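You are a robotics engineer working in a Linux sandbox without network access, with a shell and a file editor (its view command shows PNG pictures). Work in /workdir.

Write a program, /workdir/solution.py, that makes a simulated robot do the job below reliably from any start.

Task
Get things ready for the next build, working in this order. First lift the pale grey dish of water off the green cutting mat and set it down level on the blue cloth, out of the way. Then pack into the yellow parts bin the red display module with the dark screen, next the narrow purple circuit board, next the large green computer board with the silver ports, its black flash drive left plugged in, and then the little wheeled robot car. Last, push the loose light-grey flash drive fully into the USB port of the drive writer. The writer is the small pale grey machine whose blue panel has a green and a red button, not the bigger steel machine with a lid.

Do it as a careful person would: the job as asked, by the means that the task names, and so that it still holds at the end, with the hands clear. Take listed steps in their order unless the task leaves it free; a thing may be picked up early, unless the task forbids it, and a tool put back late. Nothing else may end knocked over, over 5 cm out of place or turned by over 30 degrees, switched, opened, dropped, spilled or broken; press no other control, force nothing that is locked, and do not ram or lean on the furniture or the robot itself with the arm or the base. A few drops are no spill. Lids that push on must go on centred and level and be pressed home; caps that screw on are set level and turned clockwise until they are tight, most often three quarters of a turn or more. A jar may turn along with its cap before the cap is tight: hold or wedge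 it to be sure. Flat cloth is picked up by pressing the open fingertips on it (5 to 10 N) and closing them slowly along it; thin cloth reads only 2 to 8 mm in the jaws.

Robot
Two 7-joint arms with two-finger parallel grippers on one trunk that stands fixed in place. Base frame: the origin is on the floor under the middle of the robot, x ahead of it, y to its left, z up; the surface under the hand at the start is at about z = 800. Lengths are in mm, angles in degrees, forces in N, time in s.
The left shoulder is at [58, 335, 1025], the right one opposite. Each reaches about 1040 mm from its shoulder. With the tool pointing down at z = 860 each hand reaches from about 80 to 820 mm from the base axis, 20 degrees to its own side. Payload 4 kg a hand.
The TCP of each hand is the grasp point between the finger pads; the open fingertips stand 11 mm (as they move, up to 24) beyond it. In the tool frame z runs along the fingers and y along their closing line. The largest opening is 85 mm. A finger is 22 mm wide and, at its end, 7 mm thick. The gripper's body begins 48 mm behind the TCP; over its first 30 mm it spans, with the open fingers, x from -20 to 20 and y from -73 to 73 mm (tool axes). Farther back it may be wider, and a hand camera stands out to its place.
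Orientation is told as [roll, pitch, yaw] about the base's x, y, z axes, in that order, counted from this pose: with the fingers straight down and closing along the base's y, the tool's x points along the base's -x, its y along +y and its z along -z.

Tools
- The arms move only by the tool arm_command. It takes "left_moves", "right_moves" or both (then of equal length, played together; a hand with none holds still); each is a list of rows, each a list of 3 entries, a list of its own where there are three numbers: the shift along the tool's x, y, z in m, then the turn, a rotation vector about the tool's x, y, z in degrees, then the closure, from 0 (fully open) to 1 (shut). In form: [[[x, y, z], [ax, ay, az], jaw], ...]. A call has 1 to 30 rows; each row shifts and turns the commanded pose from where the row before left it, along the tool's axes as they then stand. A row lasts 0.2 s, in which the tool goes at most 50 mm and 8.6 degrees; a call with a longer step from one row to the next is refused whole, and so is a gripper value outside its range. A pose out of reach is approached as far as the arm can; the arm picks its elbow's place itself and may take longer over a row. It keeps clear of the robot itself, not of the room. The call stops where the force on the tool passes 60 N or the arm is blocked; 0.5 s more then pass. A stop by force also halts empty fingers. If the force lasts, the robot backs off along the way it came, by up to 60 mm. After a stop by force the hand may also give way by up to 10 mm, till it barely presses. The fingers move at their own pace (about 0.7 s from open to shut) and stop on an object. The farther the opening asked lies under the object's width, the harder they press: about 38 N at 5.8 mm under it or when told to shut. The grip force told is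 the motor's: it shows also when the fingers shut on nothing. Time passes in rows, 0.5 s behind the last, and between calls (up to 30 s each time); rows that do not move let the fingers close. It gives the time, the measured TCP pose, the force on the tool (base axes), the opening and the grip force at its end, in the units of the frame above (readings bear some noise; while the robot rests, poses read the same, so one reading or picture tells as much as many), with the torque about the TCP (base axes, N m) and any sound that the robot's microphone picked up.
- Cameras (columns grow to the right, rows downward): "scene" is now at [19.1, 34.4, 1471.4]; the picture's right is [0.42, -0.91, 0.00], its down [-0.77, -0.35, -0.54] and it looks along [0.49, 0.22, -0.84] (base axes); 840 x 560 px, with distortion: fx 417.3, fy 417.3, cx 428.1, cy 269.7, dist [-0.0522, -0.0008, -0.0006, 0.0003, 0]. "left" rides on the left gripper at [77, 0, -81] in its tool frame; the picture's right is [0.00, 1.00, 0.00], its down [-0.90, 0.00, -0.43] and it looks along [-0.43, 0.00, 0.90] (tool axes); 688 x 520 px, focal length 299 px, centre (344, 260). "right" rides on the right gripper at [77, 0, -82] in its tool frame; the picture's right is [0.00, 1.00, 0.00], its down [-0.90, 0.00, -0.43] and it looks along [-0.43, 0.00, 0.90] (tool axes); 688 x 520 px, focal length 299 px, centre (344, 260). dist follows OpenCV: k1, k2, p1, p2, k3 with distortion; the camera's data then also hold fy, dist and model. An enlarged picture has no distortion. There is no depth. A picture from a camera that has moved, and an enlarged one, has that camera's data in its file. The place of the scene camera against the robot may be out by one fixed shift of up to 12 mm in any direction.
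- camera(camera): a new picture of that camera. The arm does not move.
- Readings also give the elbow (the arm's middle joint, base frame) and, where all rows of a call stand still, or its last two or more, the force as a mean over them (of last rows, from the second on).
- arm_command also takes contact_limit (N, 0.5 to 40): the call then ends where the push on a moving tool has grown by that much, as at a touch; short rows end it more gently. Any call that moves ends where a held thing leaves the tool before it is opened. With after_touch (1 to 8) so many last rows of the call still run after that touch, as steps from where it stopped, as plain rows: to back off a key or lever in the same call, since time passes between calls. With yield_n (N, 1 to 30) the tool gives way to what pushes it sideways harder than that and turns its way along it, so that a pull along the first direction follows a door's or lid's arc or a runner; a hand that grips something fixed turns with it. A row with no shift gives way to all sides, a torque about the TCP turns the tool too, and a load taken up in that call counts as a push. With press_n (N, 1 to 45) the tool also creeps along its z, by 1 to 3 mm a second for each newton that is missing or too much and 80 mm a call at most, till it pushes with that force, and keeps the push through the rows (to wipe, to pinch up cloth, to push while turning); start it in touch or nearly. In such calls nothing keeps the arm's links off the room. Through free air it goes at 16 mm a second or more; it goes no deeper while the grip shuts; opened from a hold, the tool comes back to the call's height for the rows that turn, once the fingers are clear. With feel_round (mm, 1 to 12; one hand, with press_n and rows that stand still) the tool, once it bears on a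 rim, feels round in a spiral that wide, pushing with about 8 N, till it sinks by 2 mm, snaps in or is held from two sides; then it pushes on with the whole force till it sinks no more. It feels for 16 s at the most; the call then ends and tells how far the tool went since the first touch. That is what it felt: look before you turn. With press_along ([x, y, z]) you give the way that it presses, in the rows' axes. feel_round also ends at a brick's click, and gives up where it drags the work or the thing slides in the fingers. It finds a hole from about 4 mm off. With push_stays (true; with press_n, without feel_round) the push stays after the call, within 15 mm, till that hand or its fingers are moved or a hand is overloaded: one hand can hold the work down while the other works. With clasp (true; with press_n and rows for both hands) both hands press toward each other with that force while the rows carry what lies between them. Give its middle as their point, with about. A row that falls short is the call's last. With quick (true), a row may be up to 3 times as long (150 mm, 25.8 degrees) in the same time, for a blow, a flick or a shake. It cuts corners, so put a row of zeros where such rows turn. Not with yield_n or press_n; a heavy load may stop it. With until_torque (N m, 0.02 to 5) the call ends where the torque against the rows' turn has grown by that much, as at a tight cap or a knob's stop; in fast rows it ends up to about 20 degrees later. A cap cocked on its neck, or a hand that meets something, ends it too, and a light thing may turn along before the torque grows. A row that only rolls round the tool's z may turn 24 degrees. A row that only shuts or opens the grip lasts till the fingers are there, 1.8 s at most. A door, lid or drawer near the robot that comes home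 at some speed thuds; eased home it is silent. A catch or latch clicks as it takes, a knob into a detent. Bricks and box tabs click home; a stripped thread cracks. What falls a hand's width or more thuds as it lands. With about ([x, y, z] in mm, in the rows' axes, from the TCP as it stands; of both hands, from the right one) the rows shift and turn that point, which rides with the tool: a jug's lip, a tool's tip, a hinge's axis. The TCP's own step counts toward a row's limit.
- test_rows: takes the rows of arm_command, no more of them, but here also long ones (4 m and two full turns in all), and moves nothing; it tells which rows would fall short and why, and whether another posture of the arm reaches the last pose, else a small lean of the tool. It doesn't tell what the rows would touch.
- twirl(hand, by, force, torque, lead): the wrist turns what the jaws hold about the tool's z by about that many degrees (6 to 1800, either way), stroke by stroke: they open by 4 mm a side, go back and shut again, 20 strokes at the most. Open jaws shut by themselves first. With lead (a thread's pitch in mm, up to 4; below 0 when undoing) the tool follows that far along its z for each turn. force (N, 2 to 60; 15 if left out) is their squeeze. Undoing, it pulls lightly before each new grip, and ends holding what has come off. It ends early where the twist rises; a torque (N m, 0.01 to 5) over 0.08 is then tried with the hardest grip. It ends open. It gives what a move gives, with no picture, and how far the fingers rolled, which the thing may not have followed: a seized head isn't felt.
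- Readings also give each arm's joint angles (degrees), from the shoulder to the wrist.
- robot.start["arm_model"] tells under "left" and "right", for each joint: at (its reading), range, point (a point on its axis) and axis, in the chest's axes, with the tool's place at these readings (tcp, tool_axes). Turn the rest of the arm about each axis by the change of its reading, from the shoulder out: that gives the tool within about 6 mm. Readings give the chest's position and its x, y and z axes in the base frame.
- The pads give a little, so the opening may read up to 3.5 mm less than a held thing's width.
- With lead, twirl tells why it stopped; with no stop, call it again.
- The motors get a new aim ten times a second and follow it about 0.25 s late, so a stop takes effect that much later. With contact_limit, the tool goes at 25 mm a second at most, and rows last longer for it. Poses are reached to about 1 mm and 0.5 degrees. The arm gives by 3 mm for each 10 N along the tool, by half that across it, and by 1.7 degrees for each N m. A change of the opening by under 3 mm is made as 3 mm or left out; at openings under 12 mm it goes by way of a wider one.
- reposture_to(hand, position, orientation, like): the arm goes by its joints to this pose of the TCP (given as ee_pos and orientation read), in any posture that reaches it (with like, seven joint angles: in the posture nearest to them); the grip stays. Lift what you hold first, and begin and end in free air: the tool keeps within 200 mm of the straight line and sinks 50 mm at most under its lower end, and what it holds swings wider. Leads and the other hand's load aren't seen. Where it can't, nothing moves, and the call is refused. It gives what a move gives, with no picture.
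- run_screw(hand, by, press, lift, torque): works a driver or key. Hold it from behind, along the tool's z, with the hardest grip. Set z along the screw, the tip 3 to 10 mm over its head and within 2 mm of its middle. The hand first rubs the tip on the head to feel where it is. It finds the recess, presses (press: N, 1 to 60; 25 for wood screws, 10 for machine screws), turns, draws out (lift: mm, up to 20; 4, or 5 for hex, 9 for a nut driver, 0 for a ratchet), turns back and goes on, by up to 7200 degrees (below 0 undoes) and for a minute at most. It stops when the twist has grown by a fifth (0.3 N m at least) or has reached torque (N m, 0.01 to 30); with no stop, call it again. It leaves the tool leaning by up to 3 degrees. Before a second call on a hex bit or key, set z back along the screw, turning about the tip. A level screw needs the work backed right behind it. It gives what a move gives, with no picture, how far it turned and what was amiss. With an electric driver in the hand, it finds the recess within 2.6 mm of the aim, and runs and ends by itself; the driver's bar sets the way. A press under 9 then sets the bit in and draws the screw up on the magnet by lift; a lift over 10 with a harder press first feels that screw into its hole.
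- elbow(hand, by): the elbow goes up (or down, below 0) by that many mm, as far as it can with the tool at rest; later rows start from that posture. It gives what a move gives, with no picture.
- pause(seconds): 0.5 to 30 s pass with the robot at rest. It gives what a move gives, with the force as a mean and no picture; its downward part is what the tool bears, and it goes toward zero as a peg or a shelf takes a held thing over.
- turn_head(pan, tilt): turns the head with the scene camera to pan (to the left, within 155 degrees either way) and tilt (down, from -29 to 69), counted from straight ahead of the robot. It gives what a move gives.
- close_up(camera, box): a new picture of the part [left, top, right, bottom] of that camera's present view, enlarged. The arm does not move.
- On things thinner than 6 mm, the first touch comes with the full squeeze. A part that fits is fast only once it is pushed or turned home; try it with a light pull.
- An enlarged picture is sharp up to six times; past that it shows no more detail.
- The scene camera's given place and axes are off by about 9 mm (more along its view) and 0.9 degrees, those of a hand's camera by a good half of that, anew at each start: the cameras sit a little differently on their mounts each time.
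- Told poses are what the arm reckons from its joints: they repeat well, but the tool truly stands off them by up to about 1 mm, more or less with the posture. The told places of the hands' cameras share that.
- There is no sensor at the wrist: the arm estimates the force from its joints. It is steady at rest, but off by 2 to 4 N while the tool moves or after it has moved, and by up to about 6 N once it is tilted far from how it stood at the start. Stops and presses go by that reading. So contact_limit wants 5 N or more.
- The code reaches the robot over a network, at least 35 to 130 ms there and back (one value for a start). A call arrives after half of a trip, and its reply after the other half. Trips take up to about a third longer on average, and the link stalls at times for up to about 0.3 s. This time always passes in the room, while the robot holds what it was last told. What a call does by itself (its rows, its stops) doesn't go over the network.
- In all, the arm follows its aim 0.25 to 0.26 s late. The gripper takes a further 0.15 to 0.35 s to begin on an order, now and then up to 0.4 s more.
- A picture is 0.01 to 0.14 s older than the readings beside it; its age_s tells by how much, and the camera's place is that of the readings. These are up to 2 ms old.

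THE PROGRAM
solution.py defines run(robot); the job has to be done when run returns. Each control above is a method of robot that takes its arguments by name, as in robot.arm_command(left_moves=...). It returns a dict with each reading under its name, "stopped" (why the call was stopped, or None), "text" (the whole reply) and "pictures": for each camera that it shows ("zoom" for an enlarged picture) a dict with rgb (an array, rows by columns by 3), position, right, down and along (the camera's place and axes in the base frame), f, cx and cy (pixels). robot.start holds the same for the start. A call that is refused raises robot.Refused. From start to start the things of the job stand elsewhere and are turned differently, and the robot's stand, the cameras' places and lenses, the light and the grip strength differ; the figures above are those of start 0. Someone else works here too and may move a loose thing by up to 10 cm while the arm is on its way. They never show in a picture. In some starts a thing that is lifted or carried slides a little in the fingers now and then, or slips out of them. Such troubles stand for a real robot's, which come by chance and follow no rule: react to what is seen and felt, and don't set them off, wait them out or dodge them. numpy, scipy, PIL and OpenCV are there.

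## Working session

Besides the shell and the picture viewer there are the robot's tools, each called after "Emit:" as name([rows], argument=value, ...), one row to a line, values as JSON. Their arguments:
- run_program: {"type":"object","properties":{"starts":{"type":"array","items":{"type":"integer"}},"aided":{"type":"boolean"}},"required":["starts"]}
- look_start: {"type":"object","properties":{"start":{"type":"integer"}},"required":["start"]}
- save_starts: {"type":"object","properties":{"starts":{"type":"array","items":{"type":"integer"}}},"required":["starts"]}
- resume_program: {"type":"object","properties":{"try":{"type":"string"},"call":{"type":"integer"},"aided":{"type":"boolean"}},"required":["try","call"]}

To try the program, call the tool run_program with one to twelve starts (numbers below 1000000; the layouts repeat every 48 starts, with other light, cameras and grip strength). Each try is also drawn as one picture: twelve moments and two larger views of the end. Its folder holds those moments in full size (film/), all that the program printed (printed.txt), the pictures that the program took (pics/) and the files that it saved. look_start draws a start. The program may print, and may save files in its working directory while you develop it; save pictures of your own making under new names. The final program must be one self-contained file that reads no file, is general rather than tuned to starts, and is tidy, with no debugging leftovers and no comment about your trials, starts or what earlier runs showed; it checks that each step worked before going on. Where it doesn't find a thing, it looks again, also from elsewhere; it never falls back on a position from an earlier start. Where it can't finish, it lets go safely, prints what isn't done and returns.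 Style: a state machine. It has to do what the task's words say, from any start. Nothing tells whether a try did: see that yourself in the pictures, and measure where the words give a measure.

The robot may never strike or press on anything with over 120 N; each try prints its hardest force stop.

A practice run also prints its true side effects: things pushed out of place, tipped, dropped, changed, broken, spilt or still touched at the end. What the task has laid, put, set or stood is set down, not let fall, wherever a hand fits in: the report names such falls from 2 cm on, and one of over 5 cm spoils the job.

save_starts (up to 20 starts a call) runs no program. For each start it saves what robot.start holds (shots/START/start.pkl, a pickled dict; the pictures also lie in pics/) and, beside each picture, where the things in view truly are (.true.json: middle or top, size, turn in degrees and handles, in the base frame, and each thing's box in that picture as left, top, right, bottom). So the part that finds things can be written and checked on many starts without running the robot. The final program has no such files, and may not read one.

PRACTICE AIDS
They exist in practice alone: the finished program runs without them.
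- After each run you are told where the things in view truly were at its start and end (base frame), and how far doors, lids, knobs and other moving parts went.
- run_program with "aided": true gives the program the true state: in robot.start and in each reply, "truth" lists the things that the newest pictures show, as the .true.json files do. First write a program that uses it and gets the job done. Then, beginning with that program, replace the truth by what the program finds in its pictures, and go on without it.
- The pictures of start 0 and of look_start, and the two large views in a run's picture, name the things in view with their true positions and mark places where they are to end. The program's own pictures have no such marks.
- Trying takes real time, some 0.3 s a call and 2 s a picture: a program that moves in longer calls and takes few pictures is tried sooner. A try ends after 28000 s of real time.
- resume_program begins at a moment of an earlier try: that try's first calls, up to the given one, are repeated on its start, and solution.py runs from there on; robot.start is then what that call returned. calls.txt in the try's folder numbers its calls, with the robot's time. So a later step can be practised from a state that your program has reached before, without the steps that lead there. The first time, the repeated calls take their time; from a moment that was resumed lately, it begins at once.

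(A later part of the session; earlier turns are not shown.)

```bash
cd /workdir; cat src/e_shapes.py src/f_things.py src/g_hand.py
```

```text
# ---------------------------------------------------------------- how the things of the job look

SILVER, WHITE, BLACK = (165, 168, 165), (200, 208, 205), (50, 54, 54)

MAT = Shape([Face((-150, 150), (-225, 225), 3, (35, 80, 80), 8)], grain=4.0)

CLOTH = Shape([Face((-110, 110), (-109, 109), 2, (58, 80, 100))], grain=6.0)

DISH = Shape([Face((-42, 42), (-61.5, 61.5), 1, None, 13),
              Face((-42.7, 42.7), (-62.3, 62.3), 32, (165, 180, 190), 13),
              Face((-40.2, 40.2), (-59.8, 59.8), 31.9, (125, 138, 143), 10.5)], grain=1.5)

DISPLAY = Shape([Face((-43, 43), (-25, 25), 5.6, (170, 65, 80), 1),
                 Face((-36.3, 32.8), (-25, 25), 8.7, WHITE),
                 Face((-34.8, 26.2), (-22.5, 22.5), 8.7, (50, 66, 75)),
                 Face((26.2, 30), (-22.5, 22.5), 8.7, (62, 105, 200))], grain=1.0, slope=0.105)

PURPLE_BOARD = Shape([Face(None, None, 10, (68, 70, 95), corners=[(-31.4, -14.2), (26.8, -14.2), (32.9, -8.5),
                                                                  (32.9, 8.5), (26.8, 14.2), (-31.4, 14.2)]),
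                      Face((8, 22.8), (-8, 8), 12.2, SILVER, 2),
                      Face((-32.7, -25), (-9.6, -1.2), 13.1, SILVER),
                      Face((-31.3, -25.1), (1.5, 9.4), 14.6, WHITE),
                      Face((28.8, 31.3), (-3.2, 5.4), 11.2, (85, 115, 145)),
                      Face((-10.8, 0.8), (-6.8, 4.6), 10, None)], grain=0.8)

GREEN_BOARD = Shape([Face((-46.2, 40.6), (-28.4, 28.4), 2, (50, 90, 74), 3),
                     Face((-22.6, -8.2), (-2.9, 11.4), 6.6, SILVER),
                     Face((-4, 6), (-5.1, 12.9), 3, (71, 82, 85)),
                     Face((-20.2, -6.2), (-29.9, -20), 7.1, (120, 122, 115)),
                     Face((-38.6, -30.6), (-29.9, -22.1), 5.1, (120, 122, 115)),
                     Face((-39, 12.3), (22.7, 27.7), 6, BLACK, edges=False),
                     disc(-33.7, 15, 6.1, 5.1, SILVER),
                     Face((26.4, 43.8), (-24.5, -10.5), 17.5, SILVER),
                     Face((25.8, 43.5), (-6.1, 7.9), 17.8, SILVER),
                     Face((22, 43.5), (10.6, 26.6), 16, SILVER),
                     Face((43.6, 77.3), (-7.6, 9.7), 16.8, (69, 75, 78), 5)], grain=1.0)

CAR = Shape([Face((-2.1, 51.5), (-28, 40), 19, (185, 205, 218), 2),
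             Face((29, 48.8), (-8.1, 14.2), 29, (190, 75, 80)),
             *(Face((43, 52.5), ys, 28.5, (95, 140, 105)) for ys in ((-17.6, -8), (15.7, 25.2))),
             *(Face((-33.6, -21.5), ys, 21.6, WHITE) for ys in ((-50, -20.5), (21, 51))),
             *(Face((-46.5, -8.5), ys, 22, BLACK, edges=False) for ys in ((-62.5, -52.5), (52.5, 62.5))),
             *(disc(48.4, y, 4.4, 14.5, SILVER) for y in (-53.5, 54.7))], grain=1.3)

DRIVE = Shape([Face((-22.9, 11), (-8.3, 8.3), 5.4, (42, 42, 44), 6, edges=False),
               Face((-16.4, 11), (-7.35, 7.35), 5.8, (138, 135, 133), 2.2),
               Face((11, 23), (-6, 6), 5.7, (125, 120, 108)),
               disc(-19.4, 0, 2.7, 5.6, None)], grain=0.7)

PORT = Shape([Face((-10.1, 10.1), (-6.1, 6.1), 0, SILVER, 2.3), Face((-6.3, 6.3), (-2.5, 2.5), 0, (45, 47, 47))], grain=0.5)

WRITER = Shape([Face((-65, 65), (-74, 74), 3, None, 6),
                Face((-65, 65), (-74, 10), 29.5, SILVER, 6),
                Face((-61.1, 61.1), (-69.5, 2.9), 31, (59, 91, 130), 4),
                Face((-0.2, 16.2), (-36.3, -22.7), 35, (67, 149, 97), 3),
                Face((31.8, 48.4), (-36.3, -22.7), 35, (176, 78, 63), 3),
                Face((-45.3, -25.1), (-36.7, -24.5), 43, (140, 142, 140), 2.3),
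                Face((-41.5, -28.9), (-33.1, -28.1), 43, (35, 37, 37)),
                Face((-64.5, 64.5), (4, 74), 78, WHITE)], grain=2.0)

BIN = Shape([Face((-72, 72), (-70, 114), 124, (140, 114, 40), edges=False)], grain=2.0, lines=[
    *([(x, -113, 125), (x, 113, 125)] for x in (-75, 75)),
    [(-70, 117.5, 125), (70, 117.5, 125)],
    [(-62, -117.3, 65), (62, -117.3, 65)],
    *([(s * 63, -117.5, 125), end] for s in (-1, 1) for end in ((s * 71, -117.5, 125), (s * 63, -117.3, 65)))])


# ---------------------------------------------------------------- the things and the room

FLOOR, RIM = 4.0, 125.0
PORT_ON_WRITER = pose((-35.6, -30.4, 43))
DRIVE_AXIS = pose((0, 0, 3.5))
OTHER_FACE = DRIVE_AXIS @ pose(axes=turn((180, 0, 0))) @ inverse(DRIVE_AXIS)

Grip = collections.namedtuple("Grip", "pose width opening release")
Spot = collections.namedtuple("Spot", "pose room height")


def grip(x, y, lowest, width, opening, yaw, tilt=0):
    """A hold from above in a thing's frame; tilt raises the camera's side of the hand."""
    axes = turn((0, 0, yaw)) @ turn((0, tilt, 0)) @ FINGERS_DOWN
    tip = np.array([x, y, lowest + 11 * abs(np.sin(np.radians(tilt)))])
    return Grip(pose(tip - fingertip(width) * axes[:, 2], axes), width, opening, opening)


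def drive_grip(x, lean, roll):
    """A hold of the drive in mid air; lean is the angle between the fingers and the way the plug points."""
    width = 7 if roll % 180 else 17
    axes = turn((roll, 0, 0)) @ turn((0, lean - 90, 0)) @ FINGERS_DOWN
    return Grip(DRIVE_AXIS @ pose((x, 0, 0) - (fingertip(width) - 6) * axes[:, 2], axes), width, width + 16, width + 8)


PLUG_END_GRIPS = [drive_grip(13, 90, roll) for roll in (0, 180)]
TAIL_GRIPS = [drive_grip(x, lean, roll) for x, lean in ((-15, 65), (-15, 55), (-15, 72), (-15, 45), (-18, 51), (-15, 30))
              for roll in (0, 180, 90, 270)]


class Thing:
    """Something to be found: its look, its bulk, the ways to hold it, where it goes and its last known pose."""

    def __init__(self, name, shape, solids=(), grips=(), goal=None, berths=(), sure=0.4, two_faced=False):
        self.name, self.shape, self.solids, self.grips = name, shape, solids, grips
        self.goal, self.berths, self.sure, self.two_faced = goal, berths, sure, two_faced
        self.points = outline(self.blocks(np.eye(4)), 8) if solids else shape.points
        self.pose = None

    @property
    def tops(self):
        """Points on the upper side, for judging how near a finger may come."""
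        return apply(self.pose, np.vstack([self.shape.points, self.shape.spots]))

    def blocks(self, place):
        return [Block(place, *bounds) for bounds in self.solids]

    def surroundings(self, place, margin=20):
        return apply(place, self.points * (1 + margin / self.shape.radius))


def bin_walls(place):
    """The bin's walls as blocks; the rear one is as thick as its ledge."""
    front = place @ pose((0, -110.5, FLOOR), turn((2.2, 0, 0)))
    walls = [Block(place, (-75, 75), (104, 118), (0, RIM)), Block(front, (-75, 75), (-6, 0), (0, 62))]
    for s in (-1, 1):
        side = place @ pose((s * 68, 0, FLOOR), turn((0, s * 2.2, 0)))
        walls += [Block(side, (0, s * 7), (-118, 118), (0, RIM - FLOOR)),
                  Block(front, (s * 63, s * 75), (-6, 0), (0, RIM - FLOOR))]
    return walls


def make_things():
    """A berth is (place along the bin, roll of the hand away from the nearer end wall)."""
    cloth = Thing("blue cloth", CLOTH)
    box = Thing("parts bin", BIN, [((-76, 76), (-118, 118), (0, RIM + 1))], sure=0.3)
    writer = Thing("drive writer", WRITER, [((-65, 65), (-74, 74), (0, 35)), ((-65, 65), (3, 74), (0, 78)),
                                            ((-46, -25), (-37, -24), (0, 43))], sure=0.38)
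    dish = Thing("dish of water", DISH, [((-43, 43), (-62.5, 62.5), (0, 32))],
                 [grip(s * 41.5, 0, 13, 2.5, 24, yaw) for s in (-1, 1) for yaw in (90, -90)], cloth)
    display = Thing("display module", DISPLAY, [((-43, 43), (-25, 25), (0, 12.5))],
                    [grip(x, 1, 2, 50, 56, yaw, tilt) for x in (0, 12, 24, 26, 28, 30, 32, 34) for yaw in (0, 180)
                     for tilt in (14, 22)], box, berths=[(57, 18)])
    purple = Thing("purple circuit board", PURPLE_BOARD,
                   [((-33, 27), (-14.2, 14.2), (0, 14.6)), ((27, 33), (-11, 11), (0, 11))],
                   [grip(x, 0, 2.5, 28.4, 37, yaw, tilt) for x in (-10, 0, 10) for yaw in (0, 180)
                    for tilt in (14, 22)], box, berths=[(-81, -24)])
    green = Thing("green computer board", GREEN_BOARD,
                  [((-46.2, 40.6), (-28.4, 28.4), (0, 2)), ((-44, 22), (-30, 27.7), (0, 11)),
                   ((22, 44), (-24.5, 26.6), (0, 18)), ((44, 78), (-8, 10), (9, 18))],
                  [grip(34, 1, 4, 51, 62, yaw, tilt) for yaw in (0, 180) for tilt in (14, 22)], box, berths=[(-16, 0)])
    car = Thing("robot car", CAR, [((-66, 66), (-50, 50), (8, 14)), ((10, 57), (-62.5, 62.5), (0, 14)),
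                                   ((-46.5, -8.5), (-62.5, 62.5), (0, 38)), ((-2, 52), (-28, 40), (14, 30))],
                [grip(x, 6, 14.5, 68, 78, yaw, tilt) for x in (12, 22) for yaw in (0, 180) for tilt in (6, 12)],
                box, berths=[(16, 0), (16, 4), (16, -4)], sure=0.3)
    drive = Thing("flash drive", DRIVE, [((-23, 11), (-8.5, 8.5), (0, 7)), ((11, 23), (-6, 6), (1.2, 5.8))],
                  [grip(x, 0, 0.5, 17, 33, 0, -tilt) for x in (13, -11) for tilt in (0, 10, 20, 30)],
                  writer, sure=0.56, two_faced=True)
    return types.SimpleNamespace(mat=Thing("cutting mat", MAT, sure=0.3), cloth=cloth, bin=box, writer=writer, dish=dish,
                                 display=display, purple=purple, green=green, car=car, drive=drive)


class Room:
    """What the arms keep clear of. The bench's fixed furniture is placed by the cutting mat."""

    CLUTTER = 45.0

    def __init__(self, things):
        self.things = things
        self.arms = []

    def furniture(self):
        blocks = [Block(np.eye(4), (-300, 90), (-210, 210), (0, 1650))]
        if self.things.mat.pose is None:
            return blocks + [Block(np.eye(4), (100, 1200), (-1200, 1200), (0, BENCH + 150))]
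        mat = self.things.mat.pose
        return blocks + [Block(mat, (111, 111), (56, 56), (418, 600), rounding=48),
                         Block(mat, (165, 600), (-1000, 1000), (490, 600)),
                         Block(mat, (300, 600), (86, 1000), (0, 500)),
                         Block(mat, (175, 600), (-1000, -230), (0, 190)),
                         Block(mat, (170, 600), (190, 1000), (0, 190)),
                         Block(mat, (-130, 600), (330, 1000), (0, 130)),
                         Block(mat, (-40, 600), (-1000, -320), (0, 56))]

    def obstacles(self, arm=None):
        """Furniture, clutter, bin and writer; for an arm, also the other arm."""
        blocks = self.furniture() + [Block(np.eye(4), (100, 1200), (-1200, 1200), (0, BENCH + self.CLUTTER))]
        for thing in (self.things.bin, self.things.writer):
            if thing.pose is not None:
                blocks += thing.blocks(thing.pose)
        return blocks + [block for other in self.arms if arm and other is not arm for block in other.bulk()]


# ---------------------------------------------------------------- looking and handling

def levelled(place):
    return upright(*place[:3, 3], heading(place))


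def slant(place):
    return np.degrees(np.arccos(np.clip(place[2, 2], -1, 1)))


def settled(place):
    """The pose without a tilt that is too slight to be told from none."""
    return levelled(place) if slant(place) < 4 else place


def patch(centre, half):
    """Corners of a square patch of the bench, with room for what stands on it."""
    return np.array([(centre[0] + x, centre[1] + y, BENCH + z) for x in (-half, half) for y in (-half, half) for z in (0, 60)])


class Hand:
    """An arm with its pilot, and what it holds."""

    HOVER = 70.0
    CALIBRATION = [(0, 20, 0, 300, 0, 0), (0, 20, 0, 400, -40, 110), (-80, 20, 0, 260, -20, 0),
                   (-80, 35, -50, 330, 0, 0), (0, 40, 0, 300, 30, -60), (80, 30, 40, 280, 0, 30),
                   (80, 15, 0, 360, -60, 0), (0, 8, 0, 230, -20, 0)]

    def __init__(self, link, side, room):
        self.arm = Arm(link, side)
        self.pilot = Pilot(self.arm, room)
        self.room = room
        room.arms.append(self.arm)
        self.held = self.grip = self.refuge = None

    def tour(self, centre):
        """Pictures of one spot from many sides and distances."""
        arm, views = self.arm, []
        for yaw, lean, toward, span, dx, dy in self.CALIBRATION:
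            axes = tool_axes(180 + arm.sign * yaw, lean, arm.sign * toward)
            target = arm.facing(centre + [dx, arm.sign * dy, 0], axes, span)
            if self.pilot.usable(target):
                self.pilot.go(target)
                views.append(arm.camera.picture())
        if len(views) < 5:
            raise Trouble(f"the {arm.side} hand cannot look round the mat")
        return views

    def fingers(self):
        return hand_blocks(self.arm.width, self.arm.pose)[:8]

    def look(self, points):
        view = self.arm.close_up(points)
        view.screens = self.fingers()
        return view

    def look_past_load(self, points):
        view = self.look(points)
        view.screens += self.held.blocks(self.load_pose)
        return view

    def look_from_above(self, points, span):
        """Go where the camera has these points in view, as steeply as reach allows; None where it cannot."""
        centre = (points.min(axis=0) + points.max(axis=0)) / 2
        toward = np.degrees(np.arctan2(*(centre - self.arm.chain.shoulder)[1::-1]))
        for extra, lean in itertools.product((0, 80), (25, 15, 35, 45, 55, 0)):
            target = self.arm.facing(centre, tool_axes(180 + toward, lean, toward), span + extra)
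            if self.pilot.usable(target, width=85):
                self.arm.set_width(85)
                self.pilot.go(target)
                return self.look(points)
        return None

    # ------------------------------------------------------------ holding

    @property
    def load_pose(self):
        return self.arm.pose @ inverse(self.grip.pose)

    @property
    def loaded(self):
        return self.held is not None and self.arm.width > max(0.5 * self.grip.width, self.grip.width - 8)

    def take_hold(self, thing, hold):
        self.held, self.grip = thing, hold
        self.pilot.load = apply(inverse(hold.pose), thing.points[::3])
        self.pilot.keep_level = thing is self.room.things.dish

    def close_on(self, thing, hold):
        """Shut the fingers; tells whether they found the thing between them, and opens them again if not."""
        found = max(-5, -hold.width / 2) < self.arm.set_width(0) - hold.width < 3
        if found:
            self.take_hold(thing, hold)
        else:
            self.arm.set_width(hold.opening)
        return found

    def let_go(self):
        self.held.pose = self.load_pose
        self.arm.set_width(self.grip.release)
        self.held = self.grip = None
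        self.pilot.load, self.pilot.keep_level = np.zeros((0, 3)), False

    def faces(self, thing, place):
        """Whether the camera looks at a face of the thing rather than at its edge."""
        return not thing.two_faced or abs(place[:3, 2] @ self.arm.pose[:3, 1]) < 0.5

    def inspect(self, holder):
        """Measure with this hand's camera how the thing sits in the holder's fingers."""
        thing, expected = holder.held, holder.load_pose
        view = self.look(thing.surroundings(expected, 12))
        if holder is not self:
            view.screens += holder.fingers()
        if thing.two_faced and apply(inverse(expected), view.pose[:3, 3])[2] < 0:
            expected = expected @ OTHER_FACE
        pinch = holder.arm.pose @ pose((0, 0, fingertip(holder.arm.width) - 5))
        place, rating = expected, 0.0
        for swing in (0, 12, -12, 25, -25, 40, -40):
            if rating < thing.sure:
                frame = nudged(pinch, (0, 0, 0, 0, swing, 0)) @ inverse(pinch) @ expected
                found = thing.shape.find(view, frame, 12, turns=6, play=(20, 2, 3, 3, 12, 3), pivot=pinch)
                place, rating = max((place, rating), found, key=lambda pair: pair[1])
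        if rating < 0.7 * thing.sure:
            raise Trouble(f"the {thing.name} is not made out in the fingers")
        holder.take_hold(thing, holder.grip._replace(pose=inverse(place) @ holder.arm.pose))

    def check_hold(self):
        if not self.loaded:
            raise Trouble(f"the {self.held.name} has left the fingers")
        if self.faces(self.held, self.load_pose):
            self.inspect(self)

    # ------------------------------------------------------------ short moves

    def creep(self, target, slow=12.0, limit=6.0):
        """Move to the target, slowly over the last stretch, or until a touch; tells how many mm are left."""
        arm = self.arm
        length = distance(arm.pose, target)
        near = shifted(target, (arm.pose[:3, 3] - target[:3, 3]) * min(1.0, slow / max(length, 1e-6)))
        arm.follow((blend(arm.pose, near, 5, 1) if length > slow else []) + blend(near, target, 1.5, 1), contact_limit=limit)
        return distance(arm.pose, target)

    def retreat(self, offset, step=15):
        """Move straight by an offset, slowly at first."""
        start = self.arm.pose
        near = shifted(start, offset * min(1.0, 12 / np.linalg.norm(offset)))
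        self.arm.follow(blend(start, near, 4, 1) + blend(near, shifted(start, offset), step, 1))

    def withdraw(self):
        """Rise out of the bin or the clutter, then wait out of the head camera's way."""
        if self.held and not self.loaded:
            self.let_go()
        body, blocks = apply(self.arm.pose, self.pilot.body()), self.room.obstacles()
        height = next((h for h in range(0, 200, 20) if gap(blocks, body + h * UP) > 5), 0)
        if height:
            self.retreat(height * UP)
        if self.held:
            self.pilot.go(self.refuge, 12, 2)
        else:
            self.pilot.park()
```

```bash
cd /workdir; sed -n 1,290p src/h_job.py
```

```text
# ---------------------------------------------------------------- finding things on the bench

class Scout:
    """Keeps the things' poses up to date, with the head camera and, where that fails, the hands' cameras."""

    def __init__(self, link, things, hands):
        self.things, self.hands = things, hands
        self.head = Camera(link, "scene")

    def overview(self, points):
        view = self.head.close_up(points)
        for hand in self.hands:
            view.screens += hand.arm.bulk() + (hand.held.blocks(hand.load_pose) if hand.held else [])
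        return view

    def search(self, thing, look, centre, half=150):
        """Search a patch of the bench, then look closely at the best match."""
        view = look(patch(centre, half + 0.7 * thing.shape.radius))
        frame = upright(centre[0], centre[1], BENCH + (4 if thing.grips else 0), 0)
        place, rating = thing.shape.find(view, frame, half, play=SLIDING)
        if rating > 0.5 * thing.sure:
            place, rating = thing.shape.find(look(thing.surroundings(place, 25)), levelled(place), 20, play=SLIDING)
        if rating > thing.sure:
            thing.pose = place
        return rating > thing.sure

    def search_by_hand(self, thing, centre):
        for hand in sorted(self.hands, key=lambda hand: -hand.arm.sign * centre[1]):
            if not hand.held and hand.look_from_above(patch(centre, 150), 330):
                found = self.search(thing, hand.look, centre)
                hand.pilot.park()
                return found
        return False

    def locate(self, thing, hint=None):
        """Look round the hint or the last known place, then farther and farther from it."""
        hint = (thing.pose[:3, 3] if hint is None else hint)[:2]
        grid = sorted(itertools.product((330, 590, 850), (-390, -130, 130, 390)), key=lambda c: np.linalg.norm(c - hint))
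        for centres in ([hint], grid[:4], grid[4:]):
            if any(self.search(thing, self.overview, centre) for centre in centres):
                return True
            if any(self.search_by_hand(thing, centre) for centre in centres[:4]):
                return True
        return False

    def require(self, thing, hint=None):
        if not self.locate(thing, hint):
            raise Trouble(f"the {thing.name} is not to be seen")

    def refit(self, thing, view, half=25, turns=12, play=(99, 99, 3, 1, 1, 99)):
        """Find the thing again near its known pose; tells whether it is there."""
        place, rating = thing.shape.find(view, settled(thing.pose), half, turns, play=play)
        if rating > thing.sure:
            thing.pose = place
        return rating > thing.sure

    def gauge(self, thing):
        """Measure a thing that was found from afar with a free hand's camera, from straight above."""
        for hand in sorted(self.hands, key=lambda hand: -hand.arm.sign * thing.pose[1, 3]):
            view = not hand.held and hand.look_from_above(thing.surroundings(thing.pose, 30), 330)
            if view:
                found = self.refit(thing, view, play=(99, 99, 1, 0.1, 0.1, 99))
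                hand.pilot.park()
                if found:
                    thing.pose = levelled(thing.pose)
                    return
        raise Trouble(f"the {thing.name} is not made out from above")

    def check_goal(self, goal):
        """The head camera must not see the cloth or the bin anywhere but at its known place."""
        view = self.overview(patch(goal.pose[:3, 3], goal.shape.radius + 70))
        place, rating = goal.shape.find(view, levelled(goal.pose), 110, turns=30, play=SLIDING)
        unmoved = goal.shape.rating(view, goal.shape.fit([view], levelled(goal.pose), play=SLIDING))
        if rating > 1.2 * unmoved and (distance(place, goal.pose) > 10 or angle(place, goal.pose) > 3):
            raise Trouble(f"the {goal.name} is no longer where it was")

    def free_places(self, thing):
        """Bare places on the bench in front of the mat, with room for the thing and the fingers."""
        radius = thing.shape.radius + 25
        others = [other for other in vars(self.things).values() if other not in (thing, self.things.mat)]
        view = self.overview(patch(apply(self.things.mat.pose, (-200, 0, 0)), 280))
        for x, y in itertools.product((-170 - radius, -120, -280), (0, 70, -70, 140, -140)):
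            frame = upright(*apply(self.things.mat.pose, (x, y, 0))[:2], BENCH, 0)
            flat = tones(cv2.medianBlur(view.flatten(frame, radius, 0.4)[0], 5))
            bare = np.percentile(np.linalg.norm(flat - np.median(flat, axis=(0, 1)), axis=2), 99) < 16
            if bare and all(gap(other.blocks(other.pose), frame[:3, 3] + 10 * UP) > radius for other in others):
                yield frame


# ---------------------------------------------------------------- choosing hand, grip and place

class Planner:
    """Rates grips and places by the room they leave and the reach they spare."""

    def __init__(self, things, room, hands, errands):
        self.things, self.room, self.hands, self.errands = things, room, hands, errands
        self.berths = {}

    def other(self, hand):
        return self.hands[hand is self.hands[0]]

    def neighbours(self, thing, place):
        return [other for other in self.errands if other is not thing
                and distance(other.pose, place) < thing.shape.radius + other.shape.radius + 20]

    def finger_room(self, thing, place, hold):
        blocks = hand_blocks(hold.opening, place @ hold.pose)
        room = min((gap(blocks[:8], other.tops) for other in self.neighbours(thing, place)), default=np.inf)
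        walls = bin_walls(self.things.bin.pose) + self.things.writer.blocks(self.things.writer.pose)
        return min(room, gap(walls, outline(blocks, 15)))

    def ease(self, hand, place, hold, height):
        """From 0 to 2, how much reach the arm has to spare at a pose and above it; None where it has none."""
        target = place @ hold.pose
        above = shifted(target, height * UP)
        spare = min(hand.arm.chain.slack(target), hand.arm.chain.slack(above))
        return min(spare, 50) / 25 if spare > 8 and hand.pilot.usable(above, 4, hold.release, alone=True) else None

    def stowings(self, thing, hold):
        """Poses of the thing in the bin's frame, each with the room that it and the hand have there."""
        key = (thing.name, hold.pose.tobytes())
        if key not in self.berths:
            walls = bin_walls(np.eye(4))
            points = np.vstack([thing.points, outline(hand_blocks(hold.opening, hold.pose), 10)])
            self.berths[key] = []
            for (along, roll), yaw in itertools.product(thing.berths, (0, 180)):
                place = pose((0, along, 0), turn((roll, 0, 0)) @ turn((0, 0, yaw)))
                place[2, 3] = FLOOR - apply(place, points)[:, 2].min()
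                shifts = np.arange(-36, 37, 2.0)
                rooms = np.min([wall.gaps(apply(place, points) + shifts[:, None, None] * [1, 0, 0]) for wall in walls], axis=0)
                best = np.argmax(np.minimum(rooms, 15).min(axis=1) + 0.1 * np.minimum(rooms, 15).mean(axis=1))
                self.berths[key].append((shifted(place, (shifts[best], 0, 0)), rooms[best].min()))
        return self.berths[key]

    def seats(self, port, hold):
        """The drive fully in the port, either way round."""
        for yaw in (90, -90):
            place = port @ upright(0, 0, 0, yaw) @ pose((0, 0, 11), turn((0, 90, 0))) @ inverse(DRIVE_AXIS)
            yield Spot(place, gap(self.room.obstacles(), outline(hand_blocks(hold.release, place @ hold.pose), 10)), 30)

    def spots(self, thing, hold):
        goal = thing.goal
        if goal is self.things.cloth:
            return [Spot(upright(*goal.pose[:2, 3], BENCH + 2, heading(thing.pose)), np.inf, Hand.HOVER)]
        if goal is self.things.bin:
            return [Spot(goal.pose @ place, room, RIM + 14) for place, room in self.stowings(thing, hold)]
        return self.seats(goal.pose @ PORT_ON_WRITER, hold)

    def best_spot(self, hand, hold, spots):
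        """The best of these spots for a hand with this grip, after its merit; None where none will do."""
        options = [(min(spot.room, 5) + ease, spot) for spot in spots
                   if spot.room > 1 and (ease := self.ease(hand, spot.pose, hold, spot.height)) is not None]
        return max(options, key=lambda option: option[0], default=None)

    def meeting(self, giver, given, taken):
        """A pose of the drive between the arms at which both hands reach their grips, or None."""
        taker = self.other(giver)
        fingers = np.array([given.pose[:3, 2], taken.pose[:3, 2], given.pose[:3, 0]])
        for height, dip, x in itertools.product((980, 1050), (45, 20, 70, 0), (500, 580)):
            ahead = turn((0, dip, 0))[:, 0]
            ways = [ahead - [0, hand.arm.sign, 0] for hand in (giver, taker)] + [ahead]
            place = pose((x, 0, height), Rotation.align_vectors(ways, fingers, [1, 1, 0.01])[0].as_matrix())
            if all(hand.pilot.usable(place @ hold.pose, 20, hold.opening, alone=True)
                   for hand, hold in ((giver, given), (taker, taken))):
                return place
        return None

    def onward_grip(self, giver, given, relays=1):
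        """The grip in which the other hand best takes over the drive, after its merit; None where there is none."""
        taker, drive, options = self.other(giver), self.things.drive, []
        blocks = hand_blocks(given.width, given.pose)
        for taken in TAIL_GRIPS + PLUG_END_GRIPS * relays:
            if min(gap(blocks, outline(hand_blocks(width, taken.pose), 6)) for width in (taken.width, taken.opening)) > 1.5:
                if any(taken is other for other in TAIL_GRIPS):
                    found = self.best_spot(taker, taken, self.spots(drive, taken))
                else:
                    found = self.onward_grip(taker, taken, 0)
                if found:
                    options.append((found[0] - 1.5 - 0.05 * len(options), taken))
        options.sort(key=lambda option: -option[0])
        return next((option for option in options if self.meeting(giver, given, option[1]) is not None), None)

    def outlook(self, hand, thing, hold):
        """The merit of the best way to the goal from this grip, or None."""
        found = self.best_spot(hand, hold, self.spots(thing, hold))
        if found is None and thing is self.things.drive:
            found = self.onward_grip(hand, hold)
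        return found and found[0]

    def picks(self, thing, place):
        """The hands and grips that can lift the thing from a pose, the best first; those that lead nowhere come last."""
        options = []
        for hand, hold in itertools.product(self.hands, thing.grips):
            room = self.finger_room(thing, place, hold)
            if room > -1 and (ease := self.ease(hand, place, hold, Hand.HOVER)) is not None:
                options.append((2 * min(room, 4) + ease + (self.outlook(hand, thing, hold) or -100), hand, hold))
        return sorted(options, key=lambda option: -option[0])


# ---------------------------------------------------------------- the job

class Job:
    """The state machine: each state does one step, checks it, and names the next state."""

    PATIENCE = 8

    def __init__(self, robot):
        self.link = Link(robot)
        self.things = things = make_things()
        self.room = Room(things)
        self.hands = [Hand(self.link, side, self.room) for side in ("left", "right")]
        self.errands = [things.dish, things.display, things.purple, things.green, things.car, things.drive]
        self.scout = Scout(self.link, things, self.hands)
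        self.planner = Planner(things, self.room, self.hands, self.errands)
        self.hand = self.hold = None
        self.prepared = self.delivered = False
        self.troubles = 0

    @property
    def thing(self):
        return self.errands[0]

    def run(self):
        state = self.survey
        while state:
            try:
                state = state()
            except Trouble as trouble:
                print(f"{state.__name__}: {trouble}")
                self.troubles += 1
                state = self.recover if self.troubles <= self.PATIENCE else self.give_up

    # ------------------------------------------------------------ getting to know the bench

    def survey(self):
        things, head = self.things, self.scout.head
        for hand in self.hands:
            hand.pilot.park()
        self.link.call("turn_head", pan=(0, 8, -8)[self.troubles % 3], tilt=55)
        view = head.picture()
        for thing, turns in ((things.mat, 90), (things.bin, 180)):
            place, rating = thing.shape.find(view, upright(560, 0, BENCH, 0), (380, 450), turns, play=(99, 99, 15, 1, 1, 99))
            if rating < 0.6 * thing.sure:
                raise Trouble(f"the {thing.name} is not to be seen")
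            thing.pose = upright(*place[:2, 3], BENCH, heading(place))
        return self.calibrate

    def calibrate(self):
        mat, head = self.things.mat, self.scout.head
        frame = upright(*apply(mat.pose, (-74, 0, 5)), 0)
        overview = head.close_up(patch(frame[:3, 3], 190))
        for hand in self.hands:
            hand.arm.camera.correction, head.correction = calibrate(hand.tour(frame[:3, 3]), overview, frame)
            hand.pilot.park()
        mat.pose = levelled(mat.shape.find(head.picture(), mat.pose, 40, turns=6, play=(99, 99, 1, 0.1, 0.1, 99))[0])
        return self.take_stock

    def take_stock(self):
        """Find every thing; the search for each begins in the part of the bench where such a thing is kept."""
        things = self.things
        self.scout.require(things.bin)
        self.scout.gauge(things.bin)
        for thing, hint in ((things.writer, (250, -70)), (things.cloth, (-280, 280)), (things.dish, (-50, 110)),
                            (things.car, (0, 110)), (things.display, (0, -30)), (things.purple, (0, -30)),
                            (things.green, (0, -30)), (things.drive, (50, -260))):
            self.scout.require(thing, apply(things.mat.pose, (*hint, 0)))
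        self.prepared = True
        return self.plan

    # ------------------------------------------------------------ moving one thing

    def plan(self):
        options = self.planner.picks(self.thing, settled(self.thing.pose))
        if not options:
            raise Trouble(f"no hand can get at the {self.thing.name}")
        _, self.hand, self.hold = options[0]
        self.planner.other(self.hand).pilot.park()
        return self.grasp

    def grasp(self):
        thing, hand, hold, planner = self.thing, self.hand, self.hold, self.planner
        arm = hand.arm
        kin = [other for other in thing.grips if angle(other.pose, hold.pose) < 1 and distance(other.pose, hold.pose) < 7]
        arm.set_width(hold.opening)
        for _ in range(4):
            hand.pilot.go(shifted(settled(thing.pose) @ hold.pose, Hand.HOVER * UP))
            view = hand.look(thing.surroundings(thing.pose, 30))
            if not self.scout.refit(thing, view):
```

```bash
cd /workdir; sed -n 291,562p src/h_job.py; cat src/z_dev.py; cat lg; cat build.sh
```

```text
                raise Trouble(f"the {thing.name} is no longer where it was")
            place = settled(thing.pose)
            for other in planner.neighbours(thing, place):
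                self.scout.refit(other, view, 10, 6)
            hold = max(kin, key=lambda g: min(planner.finger_room(thing, place, g), 4) - 0.05 * distance(g.pose, self.hold.pose))
            target = place @ hold.pose
            if distance(shifted(target, Hand.HOVER * UP), arm.pose) < 5 and angle(target, arm.pose) < 3:
                break
        arm.line(shifted(target, 40 * UP), step=10)
        if thing is self.things.drive:
            short = hand.creep(shifted(target, -8 * UP), slow=16) - 10
            hand.retreat(1.5 * UP)
        else:
            short = hand.creep(target)
        if short > 3.5:
            raise Trouble(f"a finger met something beside the {thing.name}")
        if not hand.close_on(thing, hold):
            raise Trouble(f"the fingers did not close on the {thing.name}")
        hand.refuge = shifted(arm.pose, Hand.HOVER * UP)
        hand.retreat(Hand.HOVER * UP, step=8)
        self.delivered = False
        return self.dispatch

    def dispatch(self):
        """With the thing in hand: on to its goal, to the other hand, or to a place where it can be taken anew."""
        thing, hand, planner = self.thing, self.hand, self.planner
        hand.check_hold()
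        if planner.best_spot(hand, hand.grip, planner.spots(thing, hand.grip)):
            return self.aim if thing is self.things.drive else self.deliver
        if thing is self.things.drive and (onward := planner.onward_grip(hand, hand.grip)):
            self.hold = onward[1]
            return self.hand_over
        return self.relay

    def set_down(self, choose, check=lambda: None):
        """Carry the thing over the spot that `choose` names, measure again, lower it to a touch and let go."""
        thing, hand = self.thing, self.hand
        arm = hand.arm
        pace = (12, 2) if thing is self.things.dish else (30, 6)
        for attempt in range(5):
            found = self.planner.best_spot(hand, hand.grip, choose())
            if found is None:
                raise Trouble(f"the {thing.name} cannot be set down as it is held")
            spot = found[1]
            target = spot.pose @ hand.grip.pose
            above = shifted(target, spot.height * UP)
            if attempt and distance(above, arm.pose) < 6 and angle(above, arm.pose) < 2:
                break
            hand.pilot.go(above, *pace)
            hand.check_hold()
            check()
        pile = 26 if thing is self.things.car else 8
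        arm.line(shifted(above, -10 * UP), step=10)
        short = hand.creep(shifted(target, -8 * UP), slow=pile + 12) - 8
        if not hand.loaded:
            raise Trouble(f"the {thing.name} has left the fingers")
        if short > pile + 6:
            raise Trouble(f"the {thing.name} met something on its way down")
        hand.let_go()
        hand.retreat((spot.height - max(short, 0)) * UP)

    def deliver(self):
        thing, hand = self.thing, self.hand
        goal = thing.goal

        def check():
            self.scout.check_goal(goal)
            if goal is self.things.bin:
                view = hand.look_past_load(goal.surroundings(goal.pose))
                goal.pose = levelled(goal.shape.fit([view], goal.pose, play=(5, 0.5, 0.1, 0.1, 0.1, 0.5)))

        self.set_down(lambda: self.planner.spots(thing, hand.grip), check)
        self.delivered = True
        return self.verify

    def relay(self):
        """Lay the thing on a bare part of the bench, turned so that it can be taken on from there."""
        thing, hand, planner = self.thing, self.hand, self.planner
        for frame in self.scout.free_places(thing):
            for yaw in (0, 45, -45, 90, -90, 135, -135, 180):
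                spots = [Spot(frame @ upright(0, 0, 1.5, heading(thing.pose) + yaw), np.inf, Hand.HOVER)]
                if planner.best_spot(hand, hand.grip, spots) and any(p[0] > -50 for p in planner.picks(thing, spots[0].pose)):
                    self.set_down(lambda: spots)
                    return self.plan
        raise Trouble(f"there is no place to lay down the {thing.name}")

    def arrived(self, thing):
        x, y, z = np.abs(apply(inverse(thing.goal.pose), thing.pose[:3, 3]))
        if thing.goal is self.things.bin:
            return x < 70 and y < 113 and z < 80
        return thing.goal is self.things.cloth and max(x, y) < 45 and slant(thing.pose) < 5

    def verify(self):
        thing, hand = self.thing, self.hand
        hand.arm.set_width(85)
        thing.pose = levelled(thing.pose)
        view = hand.look(thing.surroundings(thing.pose, 30))
        if not (self.scout.refit(thing, view, play=(99, 99, 8, 5, 5, 99)) and self.arrived(thing)):
            raise Trouble(f"the {thing.name} is not made out where it was set down")
        return self.watch if thing is self.things.dish else self.advance

    def watch(self):
        """The dish must stand still on the cloth; one that creeps is lifted and set down anew."""
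        dish, hand = self.thing, self.hand
        places = []
        for _ in range(3):
            self.link.call("pause", seconds=2)
            places.append(dish.shape.fit([hand.look(dish.surroundings(dish.pose, 30))], dish.pose, play=SLIDING))
        dish.pose = levelled(places[-1])
        log('   watch',*[_d6(p) for p in places],sep=' | ') #dev
        if self.troubles < 3 and any(distance(p, places[0]) > 1 or angle(p, places[0]) > 1 for p in places):
            self.troubles += 1
            return self.plan
        return self.advance

    def advance(self):
        self.errands.pop(0)
        self.troubles, self.delivered = 0, False
        return self.plan if self.errands else self.finish

    # ------------------------------------------------------------ the flash drive

    def hand_over(self):
        drive, giver, taken = self.thing, self.hand, self.hold
        taker = self.planner.other(giver)
        frame = giver.grip.pose
        place = self.planner.meeting(giver, giver.grip, taken)
        giver.pilot.go(place @ giver.grip.pose, 30, 6)
        giver.refuge = giver.arm.pose
        giver.check_hold()
        taker.arm.set_width(taken.opening)

        def target():
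            same_face = angle(frame, giver.grip.pose) < 90
            return giver.load_pose @ (np.eye(4) if same_face else OTHER_FACE) @ taken.pose

        taker.pilot.go(nudged(target(), (0, 0, -70, 0, 0, 0)))
        if taker.faces(drive, giver.load_pose):
            taker.inspect(giver)
        taker.arm.line(nudged(target(), (0, 0, -25, 0, 0, 0)), step=10)
        if taker.creep(target()) > 3.5 or not taker.close_on(drive, taken):
            taker.retreat(-80 * taker.arm.pose[:3, 2])
            raise Trouble("the other hand got no hold of the flash drive")
        taker.take_hold(drive, taken._replace(pose=inverse(giver.load_pose) @ taker.arm.pose))
        giver.let_go()
        self.hand, taker.refuge = taker, taker.arm.pose
        giver.retreat(-35 * giver.arm.pose[:3, 2])
        try:
            if not taker.faces(drive, taker.load_pose):
                giver.inspect(taker)
        finally:
            giver.retreat(-50 * giver.arm.pose[:3, 2])
        giver.pilot.park()
        return self.dispatch

    def seat(self, port):
        """The tool's pose with the held drive fully in the port."""
        found = self.planner.best_spot(self.hand, self.hand.grip, self.planner.seats(port, self.hand.grip))
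        if found is None:
            raise Trouble("the port cannot be reached with the drive as it is held")
        return found[1].pose @ self.hand.grip.pose

    def aim(self):
        """Bring the drive near the port and measure the port with the same hand's camera."""
        hand, writer = self.hand, self.things.writer
        for _ in range(4):
            port = writer.pose @ PORT_ON_WRITER
            target = self.seat(port)
            ahead = unit(target[:3, 2] * [1, 1, 0])
            perches = [shifted(target, up * UP - back * ahead) for back, up in ((70, 45), (75, 65), (95, 80), (120, 100))]
            hand.pilot.go(next((perch for perch in perches if hand.pilot.usable(perch, 12)), perches[-1]), 30, 6)
            hand.check_hold()
            if not self.scout.refit(writer, hand.look_past_load(writer.surroundings(writer.pose, 60)), 110, 30):
                raise Trouble("the drive writer is no longer where it was")
            if distance(port, writer.pose @ PORT_ON_WRITER) < 12:
                break
        port = writer.pose @ PORT_ON_WRITER
        view = hand.look_past_load(apply(port, 2 * PORT.points))
        port, rating = PORT.find(view, port, 4, turns=3, play=(99, 99, 0.7, 0.1, 0.1, 1))
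        if rating < 0.35:
            raise Trouble("the port is not made out")
        writer.pose = port @ inverse(PORT_ON_WRITER)
        return self.insert

    def insert(self):
        hand, writer = self.hand, self.things.writer
        arm, port = hand.arm, writer.pose @ PORT_ON_WRITER
        hand.pilot.go(shifted(self.seat(port), 30 * UP), 12, 2)
        hand.check_hold()
        view = hand.look_past_load(writer.surroundings(writer.pose))
        place, rating = writer.shape.find(view, writer.pose, 110, turns=30)
        if rating < 0.8 * writer.sure or distance(place, writer.pose) > 6:
            raise Trouble("the drive writer is no longer where it was")
        target = self.seat(port)
        down = (-port[:3, 2] @ target[:3, :3]).tolist()
        self.link.sounds.clear()
        arm.line(shifted(target, 18 * UP), step=5)
        hand.creep(shifted(target, 4 * UP), slow=14)
        if arm.pose[2, 3] - target[2, 3] > 8.5:
            arm.follow([], rest=4, press_n=12, press_along=down, feel_round=5)
        for force in (16, 22, 28):
            if arm.pose[2, 3] - target[2, 3] < 8.5 and not self.link.sounds:
                arm.follow([], rest=8, press_n=force, press_along=down)
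        if not any("snap" in sound or "click" in sound for sound in self.link.sounds):
            hand.retreat(30 * UP)
            raise Trouble("the flash drive did not snap into the port")
        hand.let_go()
        hand.retreat(35 * UP - 25 * target[:3, 2])
        return self.confirm

    def confirm(self):
        """The drive must be seen to cover the slot."""
        hand, writer = self.hand, self.things.writer
        hand.retreat(-50 * hand.arm.pose[:3, 2])
        hand.arm.set_width(85)
        self.scout.refit(writer, hand.look(writer.surroundings(writer.pose)))
        port = writer.pose @ PORT_ON_WRITER
        view = hand.look(apply(port, 3 * PORT.points))
        if PORT.find(view, port, 4, turns=3)[1] > 0.55:
            raise Trouble("the port is empty")
        return self.advance

    # ------------------------------------------------------------ when a step has failed, and the end

    def recover(self):
        """Back off, then find anew everything that the present errand depends on."""
        for hand in sorted(self.hands, key=lambda hand: hand.loaded):
            hand.withdraw()
        if not self.prepared:
            return self.survey
        if not self.errands:
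            return self.finish
        self.scout.require(self.thing.goal)
        if self.thing.goal is self.things.bin:
            self.scout.gauge(self.things.bin)
        return self.dispatch if self.hand and self.hand.held else self.seek

    def seek(self):
        thing = self.thing
        if not self.scout.locate(thing):
            if not self.delivered:
                raise Trouble(f"the {thing.name} is not to be seen")
            print(f"the {thing.name} was set down at its goal and is seen nowhere else")
            return self.advance
        if self.arrived(thing):
            return self.advance
        for other in self.planner.neighbours(thing, thing.pose):
            self.scout.search(other, self.scout.overview, other.pose[:3, 3], 110)
        return self.plan

    def finish(self):
        for hand in self.hands:
            hand.pilot.park()
        print("all done")

    def give_up(self):
        """Set down what is held, take the hands away and tell what is left to do."""
        for hand in self.hands:
            try:
                if hand.loaded:
                    hand.withdraw()
                    hand.creep(shifted(hand.arm.pose, (BENCH - hand.arm.pose[2, 3]) * UP))
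                    hand.let_go()
                hand.withdraw()
            except Trouble as trouble:
                print(f"give_up: {trouble}")
        for thing in self.errands:
            print(f"not done: the {thing.name} is not at the {thing.goal.name}")


def run(robot):
    Job(robot).run()


# ======== dev logging ========
import pickle as _pk, time as _t, os as _os, json as _js
_LOG=open('log.txt','w'); _N=[0,0]; _T0=_t.time()
def log(*a,**k): print(*a,file=_LOG,flush=True,**k)
_MV=open('moves.pkl','wb')
def _f(v): return ' '.join('%.1f'%x for x in np.ravel(v))
def _d6(T): return _f(np.r_[T[:3,3],turn_between(np.eye(4),T)])
_call=Link.call
def _logged(self,name,**a):
    _N[0]+=1
    before=dict(self.readings)
    try: r=_call(self,name,**a)
    except Trouble as e: log(_N[0],name,'REFUSED',e); raise
    if name in('arm_command','reposture_to','pause','elbow'):
        h='left' if 'left_moves' in a or a.get('hand')=='left' else 'right'; rows=a.get(h+'_moves',[])
        _pk.dump((_N[0],name,h,rows,*[{k:d[h+'_'+k] for k in ('ee_pos','orientation','joint angles')} for d in (before,r)],r['stopped']),_MV); _MV.flush()
        opts={k:v for k,v in a.items() if not k.endswith('moves') and name=='arm_command'}
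        log(_N[0],'t%.0f'%r['time_s'],name[:3],h[0],len(rows),opts or '','P',_f(r[h+'_ee_pos']),'O',_f(r[h+'_orientation']),'F',_f(r[h+'_contact_force']),'w',r[h+'_gripper_width'],'Q',' '.join('%.0f'%x for x in r[h+'_joint angles']) if len(rows)>4 or not rows else '','STOP '+str(r['stopped'])[10:75] if r['stopped'] else '')
        extra=[l for l in r['text'].split('\n') if l and not l.startswith(('left_','right_','time_s','chest','head pan')) and 'joints allow' not in l]
        extra=[l for l in extra if not l.startswith(('stopped in','stops so far'))]
        if extra: log('     >',' | '.join(extra)[:200])
    if r.get('truth'): _TR.update({t['name']+('' if t['name']!='flash drive' else str(len([1 for u in r['truth'][:i] if u['name']=='flash drive']))):t for i,t in enumerate(r['truth'])})
    return r
_TR={}
Link.call=_logged
_find=Shape.find
def _lfind(self,view,frame,half,turns=180,**k):
    t=_t.time(); pl,r=_find(self,view,frame,half,turns,**k); _N[1]+=1
    name=[n for n,v in globals().items() if v is self][0]
    log('   find#%d'%_N[1],name,'call',_N[0],'r %.2f'%r,_d6(pl),'| rel',_d6(inverse(frame)@pl),'%.1fs'%(_t.time()-t))
    d={k_:v for k_,v in view.__dict__.items() if k_ not in('tones','screens','rgb')}; d['jpg']=cv2.imencode('.jpg',view.rgb,[1,95])[1]; d['scr']=[b.__dict__ for b in view.screens]
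    _pk.dump((name,d,frame,half,turns,k,pl,r),open('f%03d.pkl'%_N[1],'wb'))
    return pl,r
Shape.find=_lfind
for _n in [n for n,v in vars(Job).items() if callable(v) and n in ('survey','calibrate','take_stock','dispatch','advance','plan','grasp','deliver','seek','verify','recover','fetch','hand_over','aim','insert','confirm','finish','give_up','rescue','relay','watch')]:
    def _wrap(f):
        @functools.wraps(f)
        def g(self,*a,**k):
            log('==',f.__name__,self.errands[0].name if self.errands else '','call',_N[0],'real %.0f'%(_t.time()-_T0))
            try: return f(self,*a,**k)
            except Trouble as e: log('!! TROUBLE',e); raise
        return g
    setattr(Job,_n,_wrap(getattr(Job,_n)))
#!/bin/bash
# lg run 'from regex' [max lines] [skip]
awk -v a="$2" '$0~a{on=1} on{print}' runs/$1/log.txt | grep -v "stops so far" | sed -e "s/{'contact_limit': \([0-9.]*\)}/CL/; s/'press_along': \[[^]]*\]//; s/ call [0-9]* r / r /; s/ [0-9.]*s$//; s/  */ /g; s/STOP row \([0-9]*\) ([a-z]* hand): the force on the tool changed.*/TOUCH \1/; s/ real [0-9]*//; s/ arm / /" | if [ -z "$Q" ]; then sed 's/ Q [-0-9 ]*/ /'; else cat; fi | if [ -n "$R" ]; then sed 's/\.[0-9] / /g'; else cat; fi | cut -c1-${W:-130} | tail -n +$((${4:-0}+1)) | head -${3:-60}
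#!/bin/bash
# ./build.sh dev [extra] | final
cd /workdir; F="src/a_base.py src/b_arm.py src/c_space.py src/d_sight.py src/e_shapes.py src/f_things.py src/g_hand.py src/h_job.py"
if [ "$1" = final ]; then cat $F | grep -v "#dev$" > solution.py; else cat $F src/z_dev.py $2 > solution.py; fi
python -m py_compile solution.py && wc -l solution.py
```

```bash
cd /workdir; ls runs/017_start6 | grep -v '^f[0-9]' ; for s in 0 1 4 6 18 35; do echo "--- $s"; cat runs/017_start$s/printed.txt | cut -c1-160 | uniq -c | head -20; done
```

```text
calls.txt
film
film.png
log.txt
moves.pkl
pics
printed.txt
solution.py
--- 0
      1 verify: the dish of water is not made out where it was set down
      1 insert: the flash drive did not snap into the port
      1 all done
--- 1
      1 calibrate: the left arm finds no clear way
      1 all done
--- 4
      1 dispatch: the display module has left the fingers
      1 aim: the right arm was stopped on its way: stopped in row 14 (right hand): the held thing left the tool; the commanded pose is now the measured one
      1 insert: the port cannot be reached with the drive as it is held
      1 insert: the flash drive did not snap into the port
      1 insert: the port cannot be reached with the drive as it is held
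      1 aim: the port is not made out
      1 insert: the flash drive did not snap into the port
      3 seek: the flash drive is not to be seen
      1 not done: the flash drive is not at the drive writer
--- 6
      1 deliver: the parts bin is no longer where it was
      8 recover: the parts bin is not made out from above
      1 not done: the purple circuit board is not at the parts bin
      1 not done: the green computer board is not at the parts bin
      1 not done: the robot car is not at the parts bin
      1 not done: the flash drive is not at the drive writer
--- 18
      2 deliver: the parts bin is no longer where it was
      9 insert: the drive writer is no longer where it was
      1 not done: the flash drive is not at the drive writer
--- 35
      1 verify: the display module is not made out where it was set down
      1 verify: the robot car is not made out where it was set down
      1 relay: the right arm was stopped on its way: stopped in row 6 (right hand): the held thing left the tool; the commanded pose is now the measured one
      1 seek: the right arm finds no clear way
      7 seek: the flash drive is not to be seen
      1 not done: the flash drive is not at the drive writer
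```

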